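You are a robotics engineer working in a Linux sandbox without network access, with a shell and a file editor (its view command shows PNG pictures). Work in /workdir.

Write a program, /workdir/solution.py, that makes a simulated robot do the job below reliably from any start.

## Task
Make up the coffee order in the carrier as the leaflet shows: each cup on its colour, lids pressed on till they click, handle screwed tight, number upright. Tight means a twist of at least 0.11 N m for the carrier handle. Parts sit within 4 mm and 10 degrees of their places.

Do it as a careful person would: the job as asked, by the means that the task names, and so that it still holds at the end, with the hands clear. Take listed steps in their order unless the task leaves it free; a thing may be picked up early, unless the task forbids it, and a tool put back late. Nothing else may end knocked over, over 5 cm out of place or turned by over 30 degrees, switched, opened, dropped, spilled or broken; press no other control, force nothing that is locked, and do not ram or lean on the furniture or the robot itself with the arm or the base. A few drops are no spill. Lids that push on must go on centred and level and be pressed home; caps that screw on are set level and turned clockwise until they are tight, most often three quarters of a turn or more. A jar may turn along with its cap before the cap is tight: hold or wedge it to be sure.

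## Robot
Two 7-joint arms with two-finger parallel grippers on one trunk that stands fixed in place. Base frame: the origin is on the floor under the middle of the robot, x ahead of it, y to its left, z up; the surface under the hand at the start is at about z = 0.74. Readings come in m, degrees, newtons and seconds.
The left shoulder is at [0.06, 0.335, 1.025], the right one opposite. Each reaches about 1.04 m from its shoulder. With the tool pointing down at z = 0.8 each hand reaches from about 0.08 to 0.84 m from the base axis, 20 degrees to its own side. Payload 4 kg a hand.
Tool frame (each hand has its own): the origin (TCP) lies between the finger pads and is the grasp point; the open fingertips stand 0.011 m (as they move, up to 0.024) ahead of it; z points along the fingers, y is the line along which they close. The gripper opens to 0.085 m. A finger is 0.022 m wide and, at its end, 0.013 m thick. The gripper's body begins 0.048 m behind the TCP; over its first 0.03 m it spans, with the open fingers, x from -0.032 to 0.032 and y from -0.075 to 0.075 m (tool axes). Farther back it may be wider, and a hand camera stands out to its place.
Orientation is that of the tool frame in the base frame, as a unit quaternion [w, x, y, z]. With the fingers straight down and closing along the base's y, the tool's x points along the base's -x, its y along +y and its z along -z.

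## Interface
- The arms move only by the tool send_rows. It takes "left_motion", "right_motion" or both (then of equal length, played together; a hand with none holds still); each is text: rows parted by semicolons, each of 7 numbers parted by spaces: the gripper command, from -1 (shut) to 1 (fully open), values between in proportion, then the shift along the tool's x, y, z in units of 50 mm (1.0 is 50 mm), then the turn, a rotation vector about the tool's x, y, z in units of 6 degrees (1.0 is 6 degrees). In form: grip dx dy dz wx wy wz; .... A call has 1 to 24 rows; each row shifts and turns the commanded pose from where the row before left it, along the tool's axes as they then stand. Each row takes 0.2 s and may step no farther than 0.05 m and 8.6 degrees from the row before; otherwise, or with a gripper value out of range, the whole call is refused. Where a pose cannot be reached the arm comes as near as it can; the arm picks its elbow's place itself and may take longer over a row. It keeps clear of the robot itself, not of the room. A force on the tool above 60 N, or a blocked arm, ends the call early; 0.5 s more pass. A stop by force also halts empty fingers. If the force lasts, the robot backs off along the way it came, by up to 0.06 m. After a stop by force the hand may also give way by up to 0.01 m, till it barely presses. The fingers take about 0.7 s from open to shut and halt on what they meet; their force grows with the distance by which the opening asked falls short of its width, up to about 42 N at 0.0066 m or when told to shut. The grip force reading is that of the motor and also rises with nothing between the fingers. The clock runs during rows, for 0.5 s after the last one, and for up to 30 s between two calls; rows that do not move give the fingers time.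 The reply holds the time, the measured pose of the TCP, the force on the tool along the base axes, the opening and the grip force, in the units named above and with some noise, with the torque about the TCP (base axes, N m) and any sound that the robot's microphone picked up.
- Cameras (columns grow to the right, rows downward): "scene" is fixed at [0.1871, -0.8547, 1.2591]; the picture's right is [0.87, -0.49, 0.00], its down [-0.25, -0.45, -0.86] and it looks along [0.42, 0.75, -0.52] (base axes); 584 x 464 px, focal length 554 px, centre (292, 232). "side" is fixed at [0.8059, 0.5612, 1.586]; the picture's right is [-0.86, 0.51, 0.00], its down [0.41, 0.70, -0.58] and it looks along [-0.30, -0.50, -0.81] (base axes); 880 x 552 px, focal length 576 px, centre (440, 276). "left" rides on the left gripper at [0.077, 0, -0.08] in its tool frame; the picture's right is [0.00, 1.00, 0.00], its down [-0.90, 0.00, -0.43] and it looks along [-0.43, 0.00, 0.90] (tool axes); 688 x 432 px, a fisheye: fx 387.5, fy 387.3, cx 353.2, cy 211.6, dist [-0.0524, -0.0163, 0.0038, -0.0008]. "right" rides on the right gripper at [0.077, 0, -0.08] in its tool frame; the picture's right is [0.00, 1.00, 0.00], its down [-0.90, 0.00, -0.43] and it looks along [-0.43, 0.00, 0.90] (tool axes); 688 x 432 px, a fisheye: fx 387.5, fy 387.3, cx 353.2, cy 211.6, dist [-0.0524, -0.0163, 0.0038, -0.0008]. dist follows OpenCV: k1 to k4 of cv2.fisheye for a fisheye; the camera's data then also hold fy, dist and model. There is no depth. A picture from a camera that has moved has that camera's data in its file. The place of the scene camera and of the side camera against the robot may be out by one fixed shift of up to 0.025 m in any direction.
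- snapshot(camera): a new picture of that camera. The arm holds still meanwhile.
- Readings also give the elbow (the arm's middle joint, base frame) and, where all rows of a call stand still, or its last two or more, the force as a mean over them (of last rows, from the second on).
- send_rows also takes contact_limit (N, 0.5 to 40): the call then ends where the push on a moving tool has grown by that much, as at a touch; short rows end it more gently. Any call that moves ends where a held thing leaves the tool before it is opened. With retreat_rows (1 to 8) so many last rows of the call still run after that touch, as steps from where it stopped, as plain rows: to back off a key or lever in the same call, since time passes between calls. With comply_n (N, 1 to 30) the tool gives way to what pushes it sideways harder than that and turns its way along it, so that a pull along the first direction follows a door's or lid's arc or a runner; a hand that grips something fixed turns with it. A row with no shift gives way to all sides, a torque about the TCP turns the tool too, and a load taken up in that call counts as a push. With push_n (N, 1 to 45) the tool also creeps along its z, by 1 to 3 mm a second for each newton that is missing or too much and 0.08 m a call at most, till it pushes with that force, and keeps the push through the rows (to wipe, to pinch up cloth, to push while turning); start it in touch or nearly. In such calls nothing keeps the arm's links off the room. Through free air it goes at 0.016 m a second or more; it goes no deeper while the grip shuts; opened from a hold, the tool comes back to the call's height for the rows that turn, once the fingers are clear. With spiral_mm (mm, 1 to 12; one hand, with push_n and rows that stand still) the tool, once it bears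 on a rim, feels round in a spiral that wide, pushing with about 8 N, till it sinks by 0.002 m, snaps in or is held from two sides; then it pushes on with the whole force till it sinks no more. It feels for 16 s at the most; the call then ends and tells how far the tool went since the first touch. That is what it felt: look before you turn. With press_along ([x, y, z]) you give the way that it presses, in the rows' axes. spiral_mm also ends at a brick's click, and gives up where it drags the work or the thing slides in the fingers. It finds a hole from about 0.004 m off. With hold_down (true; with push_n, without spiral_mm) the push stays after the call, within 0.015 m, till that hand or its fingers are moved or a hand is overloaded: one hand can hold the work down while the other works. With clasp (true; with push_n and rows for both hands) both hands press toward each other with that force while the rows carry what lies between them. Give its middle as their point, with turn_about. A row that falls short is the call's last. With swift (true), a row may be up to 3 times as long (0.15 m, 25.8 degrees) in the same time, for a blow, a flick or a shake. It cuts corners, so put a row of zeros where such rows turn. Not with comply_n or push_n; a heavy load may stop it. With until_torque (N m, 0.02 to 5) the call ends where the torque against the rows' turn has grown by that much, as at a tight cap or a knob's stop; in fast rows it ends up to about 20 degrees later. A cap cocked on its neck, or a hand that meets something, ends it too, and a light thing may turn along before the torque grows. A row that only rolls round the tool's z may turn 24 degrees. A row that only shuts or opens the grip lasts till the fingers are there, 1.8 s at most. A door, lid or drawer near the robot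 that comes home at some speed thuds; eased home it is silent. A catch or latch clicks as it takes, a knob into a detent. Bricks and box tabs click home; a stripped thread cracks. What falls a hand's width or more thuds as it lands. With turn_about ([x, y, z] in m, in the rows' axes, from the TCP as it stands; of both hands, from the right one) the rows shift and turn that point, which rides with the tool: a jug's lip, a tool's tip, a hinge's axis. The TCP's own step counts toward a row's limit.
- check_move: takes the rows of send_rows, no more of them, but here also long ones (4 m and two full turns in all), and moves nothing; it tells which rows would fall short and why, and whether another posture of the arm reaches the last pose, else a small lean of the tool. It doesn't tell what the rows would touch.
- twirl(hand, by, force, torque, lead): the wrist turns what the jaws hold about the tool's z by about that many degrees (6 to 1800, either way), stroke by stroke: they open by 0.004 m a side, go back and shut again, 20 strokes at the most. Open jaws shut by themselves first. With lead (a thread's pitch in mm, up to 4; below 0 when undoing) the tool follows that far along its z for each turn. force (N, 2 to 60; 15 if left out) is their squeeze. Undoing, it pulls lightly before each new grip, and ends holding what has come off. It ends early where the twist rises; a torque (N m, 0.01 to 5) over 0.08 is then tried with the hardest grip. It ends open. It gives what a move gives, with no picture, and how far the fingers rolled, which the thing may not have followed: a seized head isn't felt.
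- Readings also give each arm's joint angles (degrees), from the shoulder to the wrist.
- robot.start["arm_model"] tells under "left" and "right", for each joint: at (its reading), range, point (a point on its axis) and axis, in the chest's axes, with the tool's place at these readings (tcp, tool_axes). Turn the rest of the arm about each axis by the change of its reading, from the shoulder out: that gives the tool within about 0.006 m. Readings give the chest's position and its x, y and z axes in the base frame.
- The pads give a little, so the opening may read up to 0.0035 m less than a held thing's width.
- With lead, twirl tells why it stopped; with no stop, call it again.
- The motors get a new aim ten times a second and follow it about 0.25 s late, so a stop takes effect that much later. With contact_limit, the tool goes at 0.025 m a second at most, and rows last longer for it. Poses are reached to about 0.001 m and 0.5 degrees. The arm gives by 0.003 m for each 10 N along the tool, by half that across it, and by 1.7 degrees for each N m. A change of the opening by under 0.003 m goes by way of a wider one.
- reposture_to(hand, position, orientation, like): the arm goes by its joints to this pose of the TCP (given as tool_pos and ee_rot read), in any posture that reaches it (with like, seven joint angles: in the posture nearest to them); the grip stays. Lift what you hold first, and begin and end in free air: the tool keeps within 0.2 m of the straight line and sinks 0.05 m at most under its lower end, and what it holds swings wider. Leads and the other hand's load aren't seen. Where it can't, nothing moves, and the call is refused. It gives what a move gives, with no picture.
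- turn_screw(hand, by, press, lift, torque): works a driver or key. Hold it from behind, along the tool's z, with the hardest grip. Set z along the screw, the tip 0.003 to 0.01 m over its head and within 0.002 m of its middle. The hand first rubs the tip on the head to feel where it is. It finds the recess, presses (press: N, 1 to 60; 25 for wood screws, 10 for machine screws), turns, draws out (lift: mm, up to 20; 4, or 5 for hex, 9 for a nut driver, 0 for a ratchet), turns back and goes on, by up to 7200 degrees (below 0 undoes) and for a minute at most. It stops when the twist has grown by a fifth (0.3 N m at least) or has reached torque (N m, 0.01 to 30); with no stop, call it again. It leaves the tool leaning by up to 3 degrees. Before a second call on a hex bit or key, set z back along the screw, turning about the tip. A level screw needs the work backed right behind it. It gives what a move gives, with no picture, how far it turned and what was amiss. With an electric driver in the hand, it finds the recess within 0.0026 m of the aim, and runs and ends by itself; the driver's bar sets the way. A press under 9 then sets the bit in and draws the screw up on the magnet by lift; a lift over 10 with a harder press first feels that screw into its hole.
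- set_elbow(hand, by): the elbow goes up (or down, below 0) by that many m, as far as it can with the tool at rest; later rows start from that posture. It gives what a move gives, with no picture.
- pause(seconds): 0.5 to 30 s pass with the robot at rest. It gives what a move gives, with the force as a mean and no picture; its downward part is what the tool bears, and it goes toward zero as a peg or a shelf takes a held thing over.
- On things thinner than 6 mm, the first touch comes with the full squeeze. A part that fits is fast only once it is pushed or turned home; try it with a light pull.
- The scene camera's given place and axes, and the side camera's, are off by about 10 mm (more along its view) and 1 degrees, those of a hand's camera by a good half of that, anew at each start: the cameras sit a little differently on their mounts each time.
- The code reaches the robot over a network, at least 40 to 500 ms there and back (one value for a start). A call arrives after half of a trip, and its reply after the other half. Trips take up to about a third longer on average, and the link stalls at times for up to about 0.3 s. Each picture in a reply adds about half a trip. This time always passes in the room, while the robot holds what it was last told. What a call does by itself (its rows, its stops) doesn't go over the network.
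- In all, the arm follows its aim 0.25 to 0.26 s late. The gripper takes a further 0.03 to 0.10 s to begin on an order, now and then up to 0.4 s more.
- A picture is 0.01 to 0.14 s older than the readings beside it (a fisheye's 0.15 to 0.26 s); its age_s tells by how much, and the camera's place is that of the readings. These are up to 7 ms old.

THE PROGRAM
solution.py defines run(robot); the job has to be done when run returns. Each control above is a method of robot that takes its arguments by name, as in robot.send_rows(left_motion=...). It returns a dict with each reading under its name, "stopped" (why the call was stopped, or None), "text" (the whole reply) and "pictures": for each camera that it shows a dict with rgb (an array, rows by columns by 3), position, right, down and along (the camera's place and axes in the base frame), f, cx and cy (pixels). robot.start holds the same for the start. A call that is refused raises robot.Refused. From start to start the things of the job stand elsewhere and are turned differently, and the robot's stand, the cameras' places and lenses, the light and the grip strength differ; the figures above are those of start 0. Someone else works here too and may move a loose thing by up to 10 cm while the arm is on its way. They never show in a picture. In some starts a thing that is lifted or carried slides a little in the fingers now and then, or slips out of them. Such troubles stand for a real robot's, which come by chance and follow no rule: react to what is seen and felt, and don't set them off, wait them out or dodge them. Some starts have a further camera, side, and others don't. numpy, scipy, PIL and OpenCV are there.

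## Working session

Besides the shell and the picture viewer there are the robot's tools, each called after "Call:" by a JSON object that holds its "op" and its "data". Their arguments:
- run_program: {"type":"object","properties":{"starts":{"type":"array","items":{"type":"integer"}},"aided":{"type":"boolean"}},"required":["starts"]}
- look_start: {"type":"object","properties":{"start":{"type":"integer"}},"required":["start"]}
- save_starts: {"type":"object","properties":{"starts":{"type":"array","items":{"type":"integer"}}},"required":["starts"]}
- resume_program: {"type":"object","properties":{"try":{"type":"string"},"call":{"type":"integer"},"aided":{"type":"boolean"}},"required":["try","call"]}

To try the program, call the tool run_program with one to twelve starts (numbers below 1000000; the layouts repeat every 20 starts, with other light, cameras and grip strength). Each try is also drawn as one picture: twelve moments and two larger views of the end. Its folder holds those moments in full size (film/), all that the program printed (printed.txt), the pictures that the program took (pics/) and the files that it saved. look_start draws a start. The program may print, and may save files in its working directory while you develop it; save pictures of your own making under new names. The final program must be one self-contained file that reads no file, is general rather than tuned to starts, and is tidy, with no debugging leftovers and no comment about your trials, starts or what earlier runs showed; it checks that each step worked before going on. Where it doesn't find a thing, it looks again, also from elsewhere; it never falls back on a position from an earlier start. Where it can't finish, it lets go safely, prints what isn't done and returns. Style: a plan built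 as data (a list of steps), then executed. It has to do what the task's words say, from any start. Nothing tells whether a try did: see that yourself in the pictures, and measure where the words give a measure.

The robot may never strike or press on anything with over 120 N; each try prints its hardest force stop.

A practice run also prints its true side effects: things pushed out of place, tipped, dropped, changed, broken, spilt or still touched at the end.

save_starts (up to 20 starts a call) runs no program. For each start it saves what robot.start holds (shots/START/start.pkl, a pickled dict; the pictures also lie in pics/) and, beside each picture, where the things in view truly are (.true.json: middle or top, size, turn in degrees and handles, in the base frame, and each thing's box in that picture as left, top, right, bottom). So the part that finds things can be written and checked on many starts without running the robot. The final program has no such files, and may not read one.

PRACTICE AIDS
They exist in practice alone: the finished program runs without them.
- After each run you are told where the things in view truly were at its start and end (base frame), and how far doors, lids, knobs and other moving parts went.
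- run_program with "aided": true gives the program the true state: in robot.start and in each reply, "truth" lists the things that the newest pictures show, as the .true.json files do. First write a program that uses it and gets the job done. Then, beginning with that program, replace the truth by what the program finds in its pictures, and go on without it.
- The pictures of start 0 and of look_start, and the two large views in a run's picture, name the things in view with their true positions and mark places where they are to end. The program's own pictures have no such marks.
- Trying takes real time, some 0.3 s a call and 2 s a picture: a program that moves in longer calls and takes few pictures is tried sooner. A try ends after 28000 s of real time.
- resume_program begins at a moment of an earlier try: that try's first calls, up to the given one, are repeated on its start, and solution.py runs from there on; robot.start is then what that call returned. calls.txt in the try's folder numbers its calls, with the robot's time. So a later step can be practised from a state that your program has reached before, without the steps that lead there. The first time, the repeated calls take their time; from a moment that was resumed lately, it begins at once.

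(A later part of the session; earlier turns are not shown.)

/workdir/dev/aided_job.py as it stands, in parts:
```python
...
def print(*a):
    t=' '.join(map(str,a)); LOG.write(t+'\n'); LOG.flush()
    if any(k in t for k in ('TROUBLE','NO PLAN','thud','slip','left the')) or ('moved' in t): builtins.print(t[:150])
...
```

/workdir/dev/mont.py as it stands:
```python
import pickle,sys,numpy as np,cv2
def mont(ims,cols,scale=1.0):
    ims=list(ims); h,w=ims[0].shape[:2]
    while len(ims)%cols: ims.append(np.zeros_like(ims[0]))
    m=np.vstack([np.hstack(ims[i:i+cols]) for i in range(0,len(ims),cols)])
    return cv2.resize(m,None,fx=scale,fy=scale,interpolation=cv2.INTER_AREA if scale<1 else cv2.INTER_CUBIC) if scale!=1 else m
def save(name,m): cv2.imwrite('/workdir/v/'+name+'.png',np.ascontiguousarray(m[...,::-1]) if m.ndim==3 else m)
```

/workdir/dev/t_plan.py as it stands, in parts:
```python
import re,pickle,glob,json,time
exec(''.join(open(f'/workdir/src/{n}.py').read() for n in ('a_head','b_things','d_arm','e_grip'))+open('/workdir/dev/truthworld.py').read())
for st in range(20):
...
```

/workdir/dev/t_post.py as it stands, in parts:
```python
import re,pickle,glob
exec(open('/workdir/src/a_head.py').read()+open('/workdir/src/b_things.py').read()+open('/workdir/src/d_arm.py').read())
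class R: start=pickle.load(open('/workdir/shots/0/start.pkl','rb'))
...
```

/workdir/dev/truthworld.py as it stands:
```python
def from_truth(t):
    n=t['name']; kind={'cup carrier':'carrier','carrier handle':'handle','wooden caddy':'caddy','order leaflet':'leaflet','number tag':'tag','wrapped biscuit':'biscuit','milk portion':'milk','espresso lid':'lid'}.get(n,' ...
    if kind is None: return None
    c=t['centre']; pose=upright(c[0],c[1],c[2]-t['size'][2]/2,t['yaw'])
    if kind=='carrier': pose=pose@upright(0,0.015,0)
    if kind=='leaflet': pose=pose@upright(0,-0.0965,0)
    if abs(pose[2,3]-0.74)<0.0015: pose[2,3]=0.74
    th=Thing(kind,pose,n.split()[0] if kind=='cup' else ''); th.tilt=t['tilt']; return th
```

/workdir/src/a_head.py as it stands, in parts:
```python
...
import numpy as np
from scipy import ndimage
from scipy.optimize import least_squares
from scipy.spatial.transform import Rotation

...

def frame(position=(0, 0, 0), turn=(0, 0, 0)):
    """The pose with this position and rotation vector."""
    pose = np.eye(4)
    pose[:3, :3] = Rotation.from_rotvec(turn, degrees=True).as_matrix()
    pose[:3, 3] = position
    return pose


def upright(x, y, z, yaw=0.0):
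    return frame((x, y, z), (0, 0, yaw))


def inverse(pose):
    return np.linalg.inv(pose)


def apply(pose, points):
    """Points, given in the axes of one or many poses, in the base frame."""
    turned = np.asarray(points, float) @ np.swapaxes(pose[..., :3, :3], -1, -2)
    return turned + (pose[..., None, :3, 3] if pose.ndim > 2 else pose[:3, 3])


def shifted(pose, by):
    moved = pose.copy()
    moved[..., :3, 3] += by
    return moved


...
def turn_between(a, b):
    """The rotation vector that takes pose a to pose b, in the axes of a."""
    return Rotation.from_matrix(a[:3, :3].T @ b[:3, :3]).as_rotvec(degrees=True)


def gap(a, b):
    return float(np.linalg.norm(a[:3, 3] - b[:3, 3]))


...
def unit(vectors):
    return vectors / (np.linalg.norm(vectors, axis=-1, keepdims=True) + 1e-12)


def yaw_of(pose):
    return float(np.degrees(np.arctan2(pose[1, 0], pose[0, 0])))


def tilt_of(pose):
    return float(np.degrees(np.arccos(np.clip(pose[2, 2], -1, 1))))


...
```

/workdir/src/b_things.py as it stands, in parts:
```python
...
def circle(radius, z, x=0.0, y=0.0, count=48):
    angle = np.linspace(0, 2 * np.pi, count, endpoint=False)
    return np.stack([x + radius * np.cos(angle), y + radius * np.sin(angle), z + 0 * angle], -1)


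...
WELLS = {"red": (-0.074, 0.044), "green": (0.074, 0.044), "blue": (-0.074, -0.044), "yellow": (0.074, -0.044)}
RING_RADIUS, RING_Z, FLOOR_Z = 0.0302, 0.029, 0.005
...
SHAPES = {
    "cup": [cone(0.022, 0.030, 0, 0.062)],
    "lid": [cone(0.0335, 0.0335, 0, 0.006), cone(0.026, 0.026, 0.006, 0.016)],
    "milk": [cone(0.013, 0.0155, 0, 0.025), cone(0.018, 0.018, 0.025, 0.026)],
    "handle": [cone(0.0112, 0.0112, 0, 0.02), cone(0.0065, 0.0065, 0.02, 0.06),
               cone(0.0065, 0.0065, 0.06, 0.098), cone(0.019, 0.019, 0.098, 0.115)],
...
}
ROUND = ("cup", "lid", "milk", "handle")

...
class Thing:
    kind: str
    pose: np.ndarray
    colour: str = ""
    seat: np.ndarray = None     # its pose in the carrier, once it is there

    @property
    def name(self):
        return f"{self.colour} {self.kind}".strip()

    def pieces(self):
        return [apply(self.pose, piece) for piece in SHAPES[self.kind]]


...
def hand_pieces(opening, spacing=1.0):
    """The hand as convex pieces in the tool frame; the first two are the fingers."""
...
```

View /workdir/v/a.png

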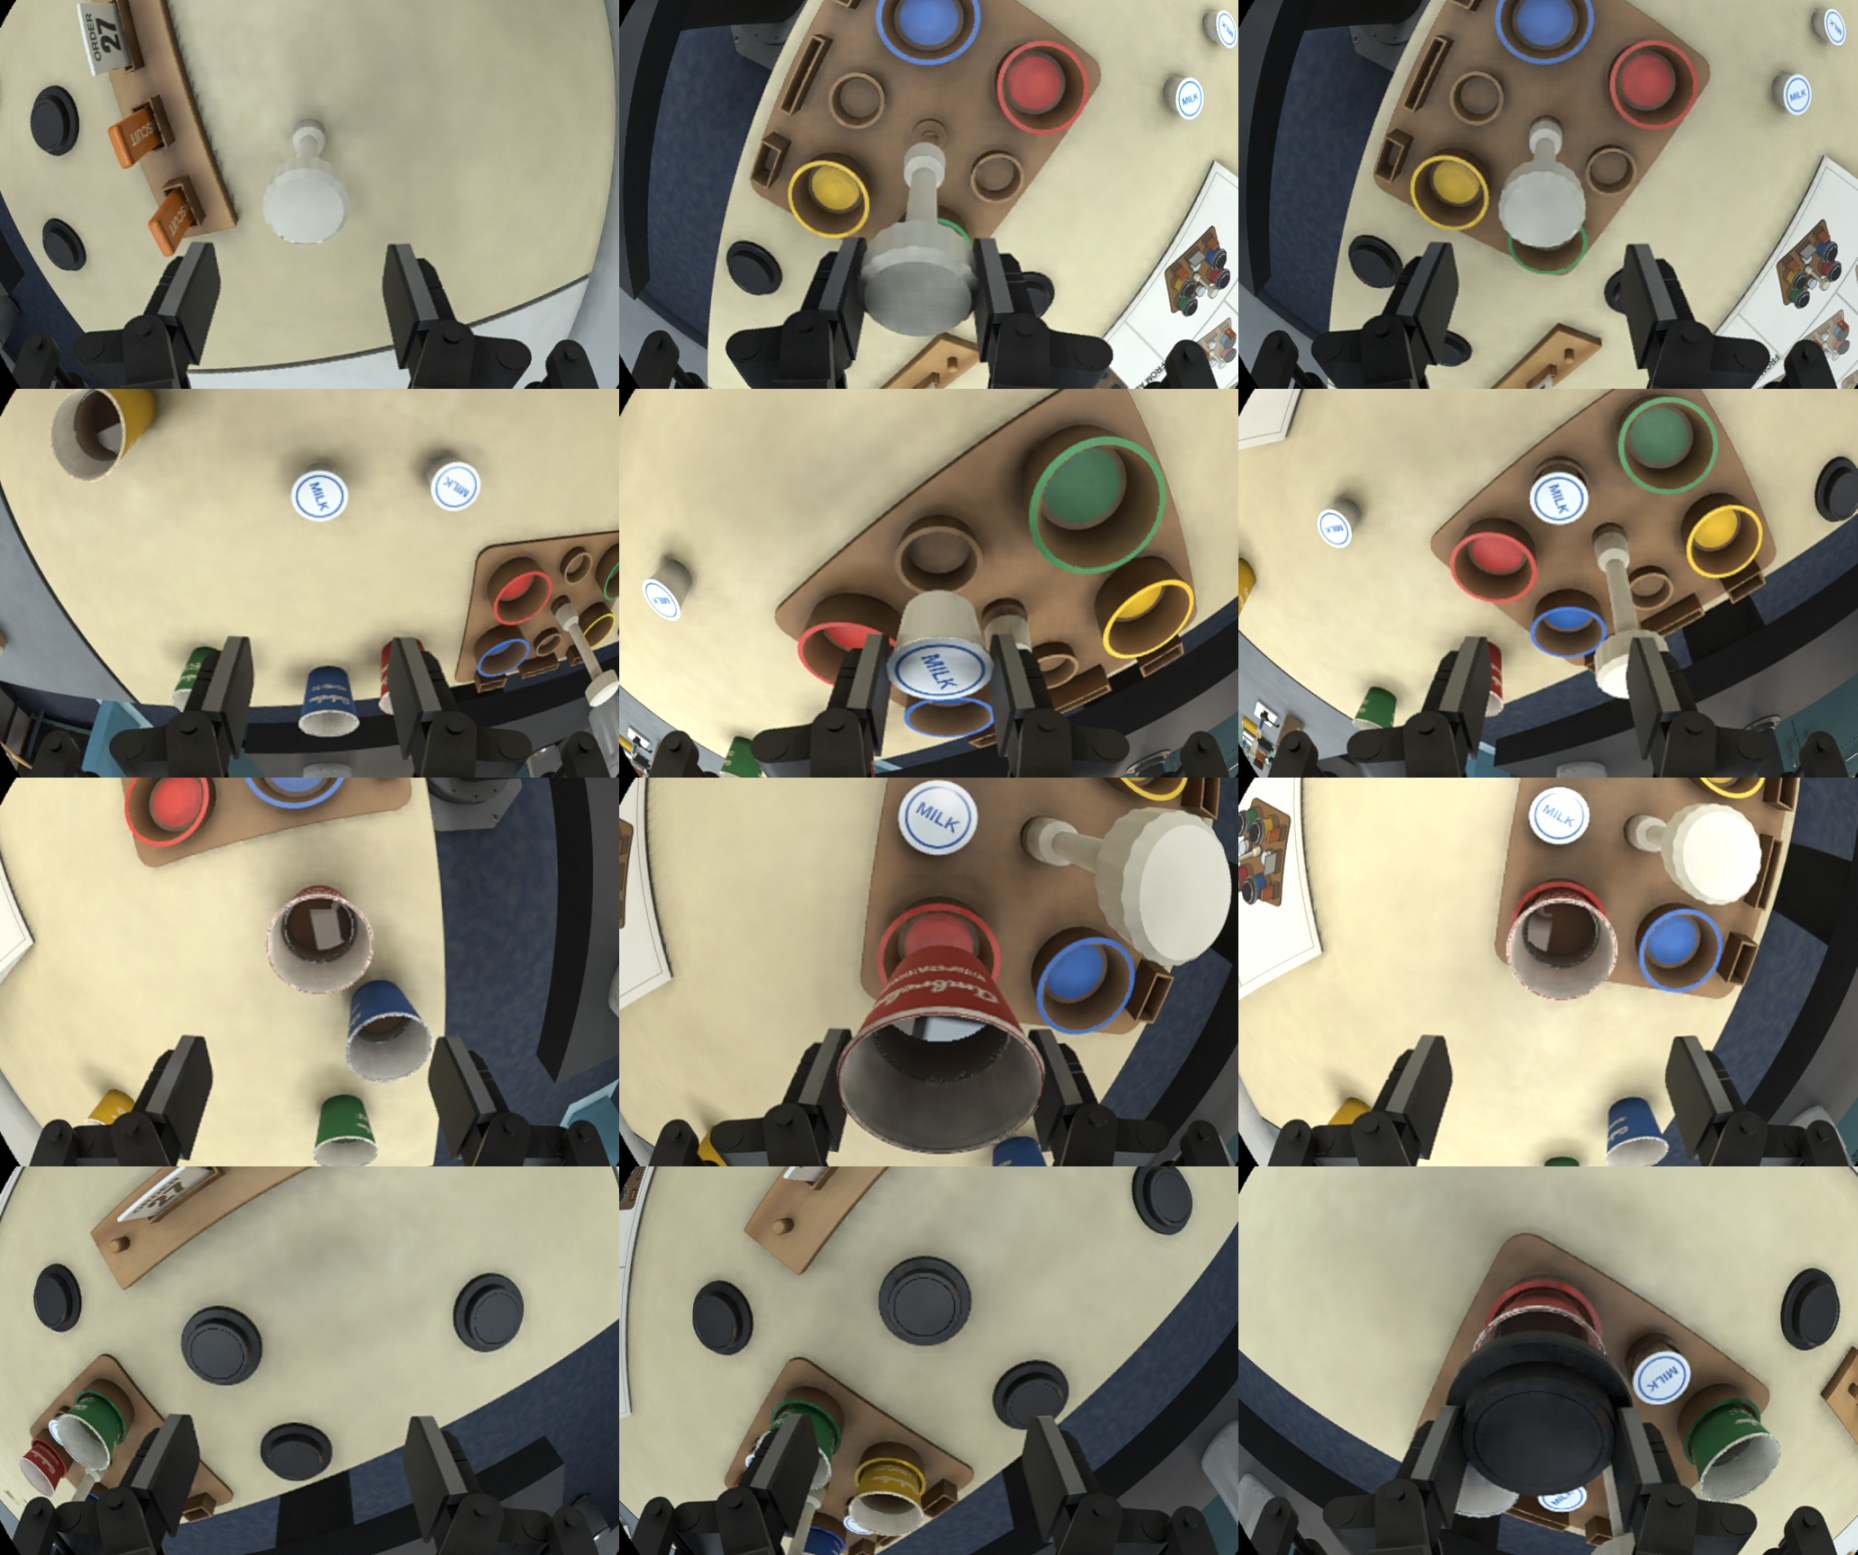

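```bash
cd /workdir; cat > src/c_see.py <<'E'
# ---------------------------------------------------------------- pictures

def sample(image, pixels):
    """The image between its pixels; zero outside it."""
    flat = np.float32(pixels).reshape(-1, 2)
    padded = np.resize(flat, (len(flat) // 512 + 1, 512, 2))
    values = cv2.remap(image, padded, None, cv2.INTER_LINEAR).reshape(-1, *image.shape[2:])
    return values[:len(flat)].reshape(pixels.shape[:-1] + image.shape[2:])


class View:
    """A picture of a hand camera, with what is needed to look things up in it."""

    def __init__(self, picture, arm, arms):
        self.arm = arm
        self.rgb = np.float32(picture["rgb"])
        axes = np.transpose([picture["right"], picture["down"], picture["along"]])
        self.stated = frame(picture["position"], Rotation.from_matrix(axes).as_rotvec(degrees=True))
        self.focus, self.centre = np.array([picture["f"], picture["fy"]]), np.array([picture["cx"], picture["cy"]])
        self.distortion = [*picture["dist"][::-1], 1.0]
        self.clear = self.free_of_hands(arms)
        contrast = cv2.GaussianBlur(self.rgb, (0, 0), 0.9) @ CONTRAST
        self.slope = np.dstack(np.gradient(contrast, axis=(1, 0)))
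        dx, dy = self.slope[..., :3], self.slope[..., 3:]
        self.grain = np.dstack([(dx * dx - dy * dy).sum(-1), 2 * (dx * dy).sum(-1)]) \
            / ((self.slope ** 2).sum(-1, keepdims=True) + FAINT_EDGE ** 2 * 4)

    @property
    def pose(self):
        return self.stated @ self.arm.mount

    @property
    def eye(self):
        return self.pose[:3, 3]

    def pixels(self, points):
        pose = self.pose
        local = (points - pose[:3, 3]) @ pose[:3, :3]
        radius = np.hypot(local[..., 0], local[..., 1]) + 1e-9
        angle = np.minimum(np.arctan2(radius, local[..., 2]), 1.4)
        return self.centre + self.focus * local[..., :2] * (angle * np.polyval(self.distortion, angle ** 2) / radius)[..., None]

    def free_of_hands(self, arms):
        clear = np.zeros(self.rgb.shape[:2], np.uint8)
        cv2.circle(clear, np.int32(self.centre).tolist(), int(0.95 * self.focus[0]), 1, -1)
        for arm in arms:
            for piece in hand_pieces(arm.width, 0.008):
                points = apply(arm.pose, piece)
                points = points[unit(points - self.eye) @ self.pose[:3, 2] > 0.35]
                if len(points) > 2 and np.linalg.norm(points - self.eye, axis=1).min() > 0.05:
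                    cv2.fillConvexPoly(clear, cv2.convexHull(np.int32(self.pixels(points))), 0)
        across = 9 if self.arm.calibrated else 41
        disc = cv2.getStructuringElement(cv2.MORPH_ELLIPSE, (across, across))
        return np.float32(cv2.erode(clear, disc) & np.pad(np.ones(np.subtract(clear.shape, 8), np.uint8), 4))


CONTRAST = np.float32([[0.33, 1.0, 0.6], [0.33, -1.0, 0.6], [0.33, 0.0, -1.2]])
FAINT_EDGE = 2.0


def crossed(eye, points, things, margin, reach=1.0):
    """Whether the sight line to each point passes through one of the things, grown by the margin."""
    hit = np.zeros(len(points), bool)
    for thing in things:
        local = apply(inverse(thing.pose), np.vstack([eye, points]))
        for faces in FACES[thing.kind]:
            outside = local @ faces[:, :3].T + faces[:, 3] - margin
            closing = outside[:1] - outside[1:]
            share = outside[:1] / np.where(np.abs(closing) < 1e-12, 1e-12, closing)
            enters = np.where(closing >= 0, share, 0).max(1)
            hit |= enters < np.minimum(np.where(closing < 0, share, np.inf).min(1), reach)
    return hit


# ---------------------------------------------------------------- fitting a thing to its edges

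class Edges(NamedTuple):
    """Points on a thing's edges, in its own axes, that a view shows."""
    view: View
    points: np.ndarray
    normals: np.ndarray     # across each edge in the picture
    found: np.ndarray = None


def edges_of(thing, pose, view, others):
    eye = apply(inverse(pose), view.eye)
    spacing = 5 * np.linalg.norm(eye) / view.focus[0]
    points, tangents, bounding = [], [], []
    for piece, is_outline in [(p, True) for p in OUTLINES[thing.kind]] + [(p, False) for p in LINES.get(thing.kind, ())]:
        towards = unit(piece.mean(0) - eye)
        flat = (piece - eye) / ((piece - eye) @ towards).clip(0.01)[:, None] @ np.linalg.svd(towards[None])[2][1:].T
        loop = piece[cv2.convexHull(np.float32(flat), returnPoints=False)[:, 0]]
        sides = np.roll(loop, -1, 0) - loop
        ends = np.cumsum(np.linalg.norm(sides, axis=1))
        along = np.arange(spacing / 2, ends[-1], spacing)
        i = np.searchsorted(ends, along)
        tangents.append(unit(sides[i]))
        points.append(loop[i] + sides[i] - tangents[-1] * (ends[i] - along)[:, None])
        bounding += [is_outline] * len(i)
    points, tangents = np.vstack(points), np.vstack(tangents)
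    placed, itself = apply(pose, points), [Thing(thing.kind, pose)]
    pixels = view.pixels(placed)
    normals = unit(view.pixels(apply(pose, points + 1e-4 * tangents)) - pixels)[:, ::-1] * (1, -1)
    shown = sample(view.clear, pixels) > 0.5
    shown[shown] = ~crossed(view.eye, placed[shown], itself, -0.0003, np.where(bounding, 9.0, 1.0)[shown])
    shown[shown] = ~crossed(view.eye, placed[shown], others, 0.0005, 1 - 0.006 / np.linalg.norm(eye))
    return Edges(view, points[shown], normals[shown])


def traced(edges, pose, within):
    """The edges with the nearest step in colour across each, if there is one within so many pixels."""
    offsets = np.arange(-within - 0.25, within + 0.26, 0.25)
    pixels, normals = edges.view.pixels(apply(pose, edges.points)), edges.normals[:, None]
    across = pixels[:, None] + offsets[:, None] * normals
    slope = sum(sample(edges.view.slope, across + aside * normals[..., ::-1] * (1, -1)) for aside in (-1.5, 0, 1.5)) / 3
    steep = np.linalg.norm(slope[..., :3] * normals[..., :1] + slope[..., 3:] * normals[..., 1:], axis=-1)
    along = np.linalg.norm(slope[..., :3] * normals[..., 1:] - slope[..., 3:] * normals[..., :1], axis=-1)
    inner = steep[:, 1:-1]
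    peaks = (inner > steep[:, :-2]) & (inner >= steep[:, 2:]) & (inner > np.maximum(FAINT_EDGE, 1.6 * along[:, 1:-1]))
    best = (peaks * np.sqrt(inner) * np.exp(-(offsets[1:-1] / within) ** 2)).argmax(1)
    kept = peaks.any(1)
    return Edges(edges.view, edges.points[kept], edges.normals[kept], across[np.arange(len(best)), best + 1][kept])


def misses(edges, pose):
    return ((edges.view.pixels(apply(pose, edges.points)) - edges.found) * edges.normals).sum(1)


def adjusted(errors, start, scale=0.6):
    """Parameters, in units of their own uncertainty, that make the pixel errors small."""
    values, steps = np.array(start, float), 1e-3 * np.eye(len(start))
    for _ in range(6):
        now = errors(values)
        slopes = np.array([errors(values + step) - now for step in steps]) / 1e-3
        weighted = slopes / (1 + (now / scale) ** 2) / 4
        values = values - np.linalg.solve(weighted @ slopes.T + np.eye(len(values)), weighted @ now + values)
    return values


class Fit(NamedTuple):
    pose: np.ndarray
    support: float      # the share of its edges that the pictures bear out
    count: int          # how many edge points those are


def fit(thing, views, others, freedom, axes=None):
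    """The thing's pose by its edges. It may shift and turn by about the freedom, along the axes."""
    axes = frame(thing.middle) if axes is None else axes
    basis = np.diag(freedom)[np.flatnonzero(freedom)]
    others = [other for other in others if other is not thing and other.kind in FACES]

    def pose_at(values):
        return axes @ frame(*np.split(values @ basis, 2)) @ inverse(axes) @ thing.pose

    def seen(values):
        return [edges for edges in (edges_of(thing, pose_at(values), view, others) for view in views) if len(edges.points)]

    values, chance = np.zeros(len(basis)), np.random.default_rng(0)
    for spread in (1.0, 0.4, 0.15):
        trials = np.vstack([0 * values, spread * chance.normal(size=(400, len(basis)))])
        scores = -0.002 * ((values + trials) ** 2).sum(1)
        every = seen(values)
        for view, points, normals, _ in every:
            points, normals = (array[::1 + len(array) // 120] for array in (points, normals))
            pixels = view.pixels(apply(pose_at(values), points))
            moves = np.array([view.pixels(apply(pose_at(values + step), points)) - pixels for step in np.eye(len(basis)) / 100]) * 100
            blur = np.clip(0.2 * spread * np.abs((moves * normals).sum(-1)).mean(1).sum(), 0.5, 4)
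            grain = sample(cv2.GaussianBlur(view.grain, (0, 0), blur), pixels + np.tensordot(trials, moves, 1))
            scores += (grain[..., 0] * (normals[:, 0] ** 2 - normals[:, 1] ** 2) + grain[..., 1] * 2 * normals.prod(1)).mean(1) / len(every)
        values = values + trials[scores.argmax()]
    for within in (3.0, 2.0):
        every = seen(values)
        if not every:
            return Fit(thing.pose, 0.0, 0)
        matched = [traced(edges, pose_at(values), within) for edges in every]
        values = adjusted(lambda v: np.concatenate([misses(edges, pose_at(v)) for edges in matched]), values)
    count = sum(int((np.abs(misses(edges, pose_at(values))) < 1.2).sum()) for edges in matched)
    return Fit(pose_at(values), count / sum(len(edges.points) for edges in every), count)


def calibrate(arm, views, carrier, others):
    """Find the camera's place on its mount from views of the carrier."""
    poses = [fit(carrier, [view], others, (0.008, 0.008, 0.004, 0, 0, 1.5)).pose for view in views]
    values = np.zeros(9)

    def apply_values(values):
        arm.mount = frame(0.006 * values[:3], 0.7 * values[3:6])
        return carrier.pose @ upright(0.02 * values[6], 0.02 * values[7], 0, 5 * values[8])

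    def errors(values):
        pose = apply_values(values)
        return np.concatenate([misses(edges, pose) for edges in matched])

    for within, scale in ((3.0, 8.0), (3.0, 2.0), (2.0, 0.6), (2.0, 0.6)):
        matched = [traced(edges_of(carrier, pose, view, [o for o in others if o is not carrier]), pose, within) for view, pose in zip(views, poses)]
        values = adjusted(errors, values, scale)
        poses = [apply_values(values)] * len(views)
    carrier.pose = poses[0]
    return float(np.median(np.abs(errors(values)))), len(errors(values))


E
python - <<'E'
s=open('/workdir/src/b_things.py').read()
s=s.replace('''ROUND = (''','''FACES = {kind: [np.unique(ConvexHull(piece[::1 + 2 * (len(piece) > 8)]).equations.round(6), axis=0) for piece in pieces]
         for kind, pieces in SHAPES.items()}

# What shows of each kind in a picture: the outlines of these pieces, and these lines on it.
OUTLINES = dict(SHAPES, carrier=SHAPES["carrier"][:1], caddy=SHAPES["caddy"][:1])
LINES = {
    "carrier": [circle(RING_RADIUS + s * 0.0018, RING_Z, x, y) for x, y in WELLS.values() for s in (-1, 1)],
    "cup": [circle(0.0285, 0.062)],
    "milk": [circle(0.0143, 0.026), circle(0.0157, 0.026)],
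}
ROUND = (''')
s=s.replace('''    def pieces(self):''','''    @property
    def middle(self):
        return np.vstack(self.pieces()).mean(0)

    def pieces(self):''')
open('/workdir/src/b_things.py','w').write(s)
s=open('/workdir/src/a_head.py').read()
s=s.replace("from scipy import ndimage\nfrom scipy.optimize import least_squares\n","from scipy.spatial import ConvexHull\n")
open('/workdir/src/a_head.py','w').write(s)
E
cat > dev/off.py <<'E'
import pickle,glob,sys,time,json
sys.path.insert(0,'/workdir/dev')
from mont import *
for f in ('src/a_head.py','src/b_things.py','src/c_see.py','dev/truthworld.py'): exec(compile(open('/workdir/'+f).read(),f,'exec'))
np.set_printoptions(precision=2,suppress=True,linewidth=180)
class FA:
    def __init__(s): s.mount=np.eye(4); s.calibrated=False
LOGS={int(p.split('start')[-1].split('/')[0]):p for p in sorted(glob.glob('/workdir/runs/00[89]*/log.pkl'))}
def load(s): return pickle.load(open(LOGS[s],'rb'))
def mkview(e,arm):
    arm.pose=e['tool']; arm.width=e['width']; return View(e['pic'],arm,[arm])
def world(e,leaf=False): return [t for t in map(from_truth,e['truth']) if t and (leaf or t.kind!='leaflet')]
def draw(view,thing,pose,others,half=70,zoom=3,col=(255,0,255),im=None):
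    ed=edges_of(thing,pose,view,[o for o in others if o is not thing]); tr=traced(ed,pose,2.0) if len(ed.points) else None
    c=view.pixels(apply(pose@inverse(thing.pose),thing.middle)); o=c-half
    M=np.array([[zoom,0,-o[0]*zoom],[0,zoom,-o[1]*zoom]])
    if im is None: im=cv2.warpAffine(np.uint8(view.rgb*(0.6+0.4*view.clear[...,None])),M,(int(2*half*zoom),)*2,flags=cv2.INTER_CUBIC)
    for p in view.pixels(apply(pose,ed.points)): cv2.circle(im,np.int32((p-o)*zoom*16).tolist(),20,col,-1,cv2.LINE_AA,4)
    if tr:
        for p,m in zip(view.pixels(apply(pose,tr.points)),misses(tr,pose)):
            if abs(m)<1.2: cv2.circle(im,np.int32((p-o)*zoom*16).tolist(),20,(0,255,0),-1,cv2.LINE_AA,4)
    return im
def arms_of(s):
    M=pickle.load(open('/workdir/dev/mounts.pkl','rb')); A={}
    for side in ('left','right'):
        A[side]=FA()
        if (s,side) in M: A[side].mount=M[s,side]; A[side].calibrated=True
    return A
E
cat > dev/t_cal.py <<'E'
from off import *
M={}
for s in LOGS:
    L=load(s)
    for side in ('left','right'):
        es=[e for e in L if e['side']==side and e['tag']=='calib']
        if len(es)<3: continue
        arm=FA(); t=time.time(); V=[mkview(e,arm) for e in es]; W=world(es[0]); c=[t for t in W if t.kind=='carrier'][0]; true=c.pose.copy()
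        c.pose=c.pose@upright(0.003,-0.004,0,1)
        r=calibrate(arm,V,c,W); M[s,side]=arm.mount
        print(s,side,np.round(r,2),'mount',arm.mount[:3,3]*1000,turn_between(np.eye(4),arm.mount),'err',(c.pose-true)[:2,3]*1000,round(yaw_of(c.pose)-yaw_of(true),2),round(time.time()-t,1))
pickle.dump(M,open('mounts.pkl','wb'))
E
cd dev; python t_cal.py; python -c "
import pickle
L=pickle.load(open('../runs/009_start112/log.pkl','rb'));print(L[0]['truth'][0]); print({k:v for k,v in L[0]['pic'].items() if k!='rgb'})"
```

```text
0 left [   3.93 2139.  ] mount [  6.19   3.76 -10.37] [-0.65 -0.52  0.13] err [0.14 0.03] 0.24 1.4
0 right [   4.71 2117.  ] mount [-1.42 -3.21 -0.49] [-0.32 -0.41  0.17] err [-0.58 -0.43] 0.56 1.4
9 left [   4.56 2106.  ] mount [ 0.41 -4.12  0.68] [-0.4  -0.04 -0.01] err [0.69 0.48] -0.12 1.2
9 right [   3.94 2107.  ] mount [-4.08 -1.31  6.61] [-0.09  0.35  0.14] err [ 0.52 -1.  ] -0.0 1.2
104 left [   3.91 2057.  ] mount [ 0.33 -7.01 -4.22] [-0.3   0.39  0.08] err [ 0.6 -0.4] -0.38 1.1
104 right [   3.75 2160.  ] mount [-1.17  2.39 20.19] [ 0.58 -0.17  0.29] err [ 0.32 -1.26] -0.5 1.2
110 left [   3.52 2132.  ] mount [ 0.59  1.71 -8.41] [-0.55  0.61 -0.15] err [-0.33 -0.12] -0.12 1.2
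110 right [   4.01 2189.  ] mount [ 2.86  1.7  16.  ] [-0.25 -0.18 -0.58] err [-1.04  0.7 ] 0.06 1.3
112 left [   3.99 2104.  ] mount [-1.14 -1.36  5.81] [-0.12  0.11 -0.2 ] err [-0.34  0.43] -0.16 1.7
112 right [   4.85 2128.  ] mount [5.   0.29 6.83] [-0.53  0.77 -0.15] err [0.91 0.39] -0.21 1.3
119 left [   3.61 2177.  ] mount [ 2.61 -1.22  2.51] [-0.49 -0.16 -0.29] err [0.74 0.11] -0.33 1.2
119 right [   2.58 2152.  ] mount [-2.32  1.23  3.64] [-0.22  0.54 -0.15] err [ 1.04 -1.31] -0.49 1.2
{'name': 'cup carrier', 'centre': [0.448, 0.017, 0.754], 'size': [0.236, 0.206, 0.029], 'yaw': -89.0, 'tilt': 0, 'foot_top_z': [0.74, 0.769]}
{'position': array([ 0.5573, -0.199 ,  1.1529]), 'right': array([-6.e-04, -1.e+00,  1.e-03]), 'down': array([-9.835e-01,  7.000e-04,  1.812e-01]), 'along': array([-1.812e-01, -9.000e-04, -9.835e-01]), 'f': 387.5, 'cx': 353.2, 'cy': 211.6, 'fy': 387.3, 'dist': array([-0.0524, -0.0163,  0.0038, -0.0008]), 'model': 'fisheye', 'age_s': 0.206}
```

```bash
cd /workdir; python - <<'E'
s=open('src/c_see.py').read()
s=s.replace("""    carrier.pose = poses[0]
    return float(np.median(np.abs(errors(values)))), len(errors(values))""","""    left = np.abs(errors(values))
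    carrier.pose = poses[0]
    return float(np.median(left)), len(left)""").replace("frame(0.006 * values[:3], 0.7 * values[3:6])","frame((0.006, 0.006, 0.012) * values[:3], 0.7 * values[3:6])").replace("(0.008, 0.008, 0.004, 0, 0, 1.5)","(0.008, 0.008, 0.012, 0, 0, 1.5)")
open('src/c_see.py','w').write(s)
E
cd dev; python t_cal.py; cat > t_fit.py <<'E'
from off import *
rng=np.random.default_rng(1); res={}; bad=[]
for s in [0,9,104,110,112,119]:
    L=load(s); A=arms_of(s)
    for i,e in enumerate(L):
        if e['tag'] not in sys.argv[1:] : continue
        v=mkview(e,A[e['side']]); W=world(e)
        name,pose=e['thing']; cand=[t for t in W if t.name==name]
        ref=e['tool']@e['hold'] if e['tag']=='carry' else pose
        if not cand: continue
        th=min(cand,key=lambda t:gap(t.pose,ref)); true=th.pose.copy(); t0=time.time()
        if e['tag']=='carry':
            th.pose=shifted(true,rng.normal(size=3)*(0.001,0.001,0.004)); f=fit(th,[v],W,(0.002,0.0005,0.006,0.7,2,0.5*(th.kind not in ROUND)),e['tool'])
        else:
            th.pose=shifted(true,rng.normal(size=3)*(0.003,0.003,0)); f=fit(th,[v],W,(0.004,0.004,0,0,0,0) if th.kind in ROUND else (0.003,0.003,0,2,2,2))
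        err=(f.pose-true)[:3,3]*1000; errt=e['tool'][:3,:3].T@err
        res.setdefault((e['tag'],th.kind),[]).append(np.r_[errt,tilt_of(f.pose),f.support,f.count,time.time()-t0])
        th.pose=f.pose; im=draw(v,th,f.pose,W,half=130 if e['tag']=='carry' else 80,zoom=1.5 if e['tag']=='carry' else 390/160)
        cv2.putText(im,f"{s}:{i} {np.round(errt,1)} {f.support:.2f}",(3,16),0,0.55,(255,0,0),2); bad.append((np.linalg.norm(err[:2])+max(0,0.7-f.support)*3,th.kind,im))
for k,r in res.items():
    r=np.array(r); print(k,len(r),'mean',r.mean(0),'sd',r[:,:3].std(0),'max',np.abs(r[:,:4]).max(0),'minsup',r[:,4].min().round(2))
bad.sort(key=lambda b:-b[0]); ims=[]
for k in ('handle','milk','cup','lid','biscuit','tag'): ims+=[b[2] for b in bad if b[1]==k][:2]
save('a',mont(ims,4))
E
python t_fit.py pick
```

```text
0 left [   0.26 2140.  ] mount [  6.18   3.77 -10.38] [-0.65 -0.52  0.13] err [0.15 0.03] 0.24 1.2
0 right [   0.27 2119.  ] mount [-1.41 -3.22 -0.49] [-0.32 -0.41  0.18] err [-0.57 -0.43] 0.54 1.1
9 left [   0.26 2107.  ] mount [ 0.41 -4.14  0.68] [-0.41 -0.04 -0.01] err [0.69 0.48] -0.12 1.1
9 right [   0.26 2106.  ] mount [-4.05 -1.31  6.62] [-0.09  0.34  0.15] err [ 0.52 -1.  ] -0.01 1.1
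104 left [   0.26 2057.  ] mount [ 0.35 -7.01 -4.22] [-0.3   0.38  0.08] err [ 0.6  -0.39] -0.38 1.1
104 right [   0.27 2159.  ] mount [-1.15  2.4  20.21] [ 0.58 -0.18  0.31] err [ 0.32 -1.25] -0.51 1.2
110 left [   0.26 2132.  ] mount [ 0.6   1.7  -8.42] [-0.55  0.6  -0.15] err [-0.33 -0.12] -0.12 1.2
110 right [   0.26 2189.  ] mount [ 2.88  1.69 16.01] [-0.25 -0.18 -0.59] err [-1.04  0.71] 0.07 1.2
112 left [   0.27 2104.  ] mount [-1.14 -1.38  5.82] [-0.12  0.11 -0.2 ] err [-0.34  0.43] -0.16 1.2
112 right [   0.26 2128.  ] mount [4.99 0.29 6.83] [-0.53  0.77 -0.15] err [0.91 0.39] -0.2 1.1
119 left [   0.26 2177.  ] mount [ 2.59 -1.23  2.51] [-0.49 -0.16 -0.29] err [0.74 0.11] -0.33 1.2
119 right [   0.26 2151.  ] mount [-2.32  1.22  3.65] [-0.22  0.54 -0.15] err [ 1.04 -1.3 ] -0.48 1.2
('pick', 'handle') 6 mean [ 0.76 -0.06 -0.    0.    0.46 36.17  0.06] sd [1.13 0.53 0.  ] max [2.1  1.06 0.01 0.  ] minsup 0.38
('pick', 'milk') 12 mean [-0.04  0.22  0.01  0.    0.73 70.58  0.06] sd [0.61 0.52 0.15] max [1.52 0.99 0.38 0.  ] minsup 0.65
('pick', 'cup') 25 mean [ 0.01 -0.23 -0.04  0.    0.63 89.08  0.06] sd [0.85 1.   0.12] max [1.66 2.61 0.37 0.  ] minsup 0.5
('pick', 'lid') 25 mean [ 0.7   0.51 -0.03  0.    0.99 67.84  0.05] sd [0.79 0.69 0.09] max [2.53 1.52 0.36 0.  ] minsup 0.88
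('pick', 'biscuit') 12 mean [ 1.32  0.46 -0.02  0.78  0.59 28.    0.06] sd [1.09 1.08 0.06] max [2.86 2.41 0.22 1.39] minsup 0.45
('pick', 'tag') 6 mean [-0.81  0.62 -0.    1.19  0.89 44.    0.06] sd [0.47 0.92 0.01] max [1.57 1.35 0.01 1.5 ] minsup 0.82
```

View /workdir/v/a.png

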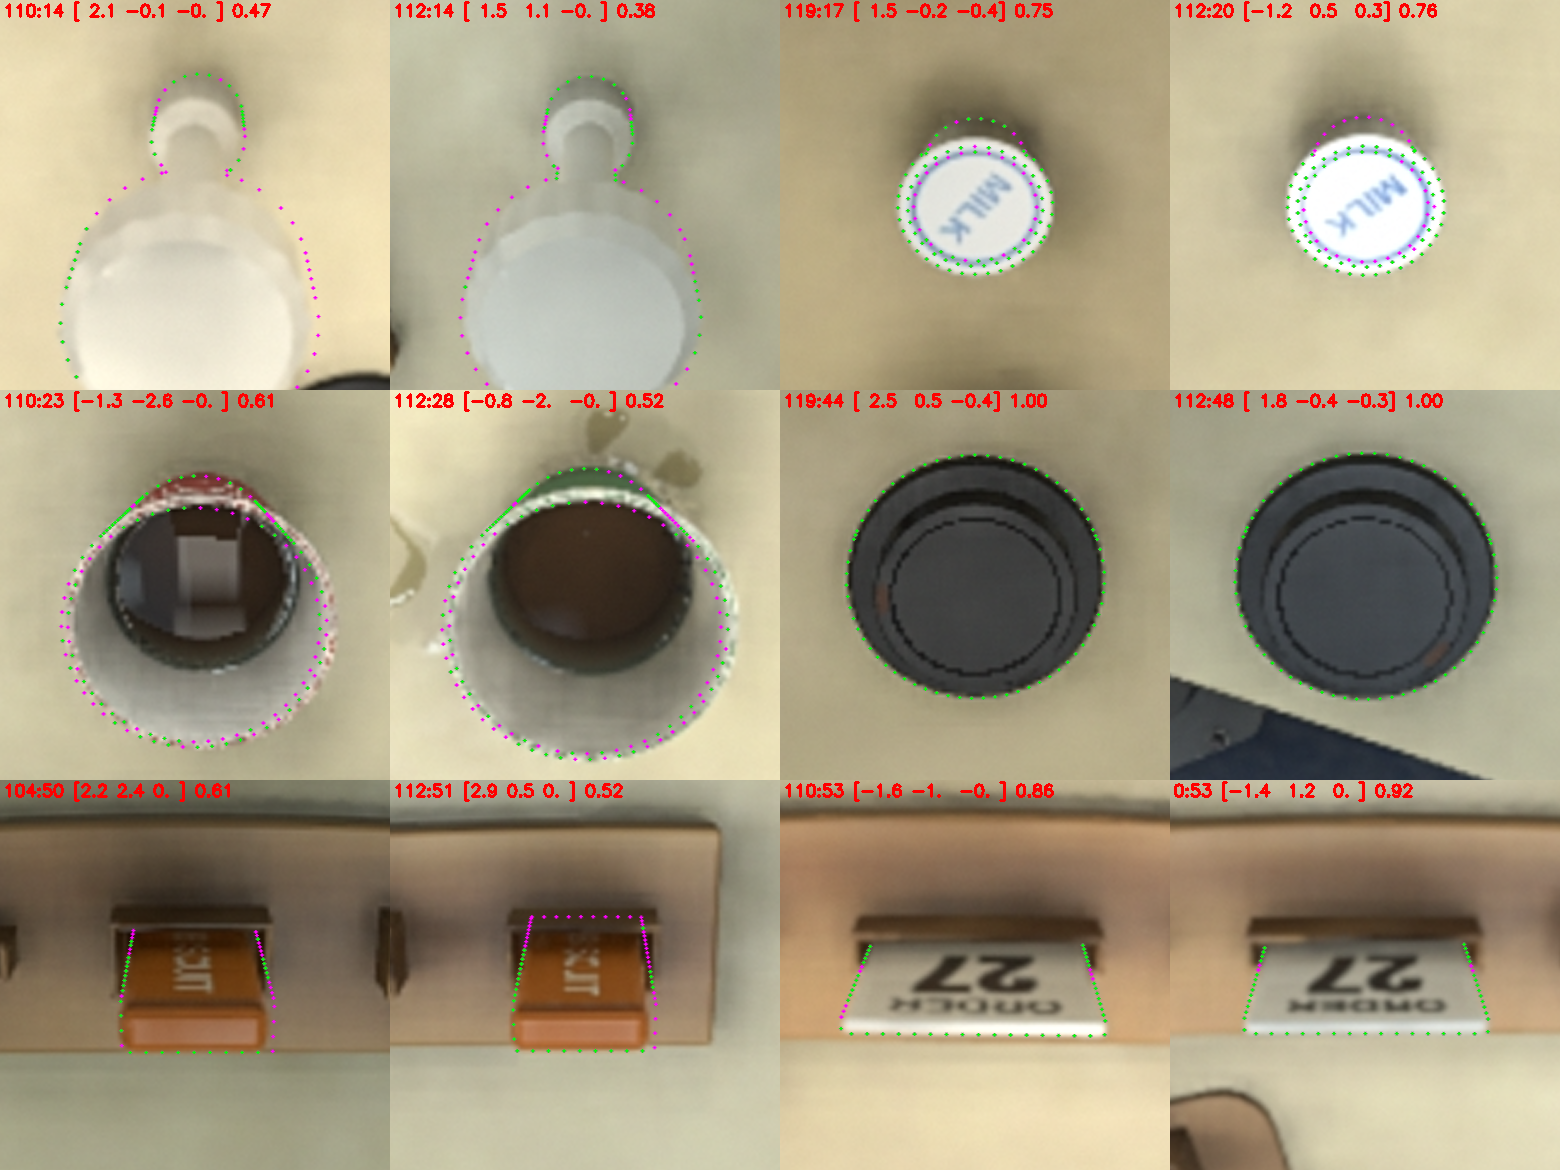

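```bash
cd /workdir/dev; cat > t_shape.py <<'E'
from off import *
def rect(v,c,half,n=520):
    d=unit(c-v.eye); r=unit(np.cross(d,[0,0,1.])); u=np.cross(r,d); g=np.linspace(-half,half,n)
    P=c+g[None,:,None]*r-g[:,None,None]*u
    uv=np.float32(v.pixels(P)); im=cv2.remap(np.uint8(v.rgb),uv[...,0],uv[...,1],cv2.INTER_CUBIC)
    def to(Q):
        q=Q-v.eye; q=v.eye+q*(np.linalg.norm(c-v.eye)/(q@d))[:,None]-c
        return np.c_[q@r,-q@u]/half*(n-1)/2+(n-1)/2
    return im,to
def show(s,i,name,zc,half,circles=(),held=False):
    L=load(s); A=arms_of(s); e=L[i]; v=mkview(e,A[e['side']]); W=world(e)
    th=min([t for t in W if name in t.name],key=lambda t:gap(t.pose,e['tool']))
    f=fit(th,[v],W,(0.001,0.001,0.0005,0,0,0)); im,to=rect(v,apply(f.pose,[0,0,zc]),half)
    for r,z in circles:
        for p in to(apply(f.pose,circle(r,z,count=36))): cv2.circle(im,np.int32(p*16).tolist(),18,(255,0,255),-1,cv2.LINE_AA,4)
    if th.kind in('biscuit','tag'):
        for p in to(apply(f.pose,SHAPES[th.kind][0])): cv2.circle(im,np.int32(p*16).tolist(),28,(255,0,255),-1,cv2.LINE_AA,4)
    return im
if __name__=='__main__':
    H=[(0.019,0.115),(0.019,0.098),(0.0112,0),(0.0112,0.02),(0.0065,0.06)]
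    ims=[show(112,24,'handle',0.085,0.05,H),show(112,15,'handle',0.08,0.055,H),show(112,19,'handle',0.06,0.06,H),
     show(112,18,'milk',0.015,0.028,[(0.018,0.026),(0.013,0),(0.015,0.026)]),show(112,24,'red',0.045,0.05,[(0.03,0.062),(0.022,0)]),show(112,40,'lid',0.008,0.045,[(0.0335,0),(0.0335,0.006),(0.026,0.016)]),
     show(112,52,'biscuit',0.035,0.04),show(112,58,'tag',0.035,0.045),show(112,25,'red',0.05,0.045,[(0.03,0.062)])]
    save('a',mont(ims,3))
E
python t_shape.py
```

```text
(no output)
```

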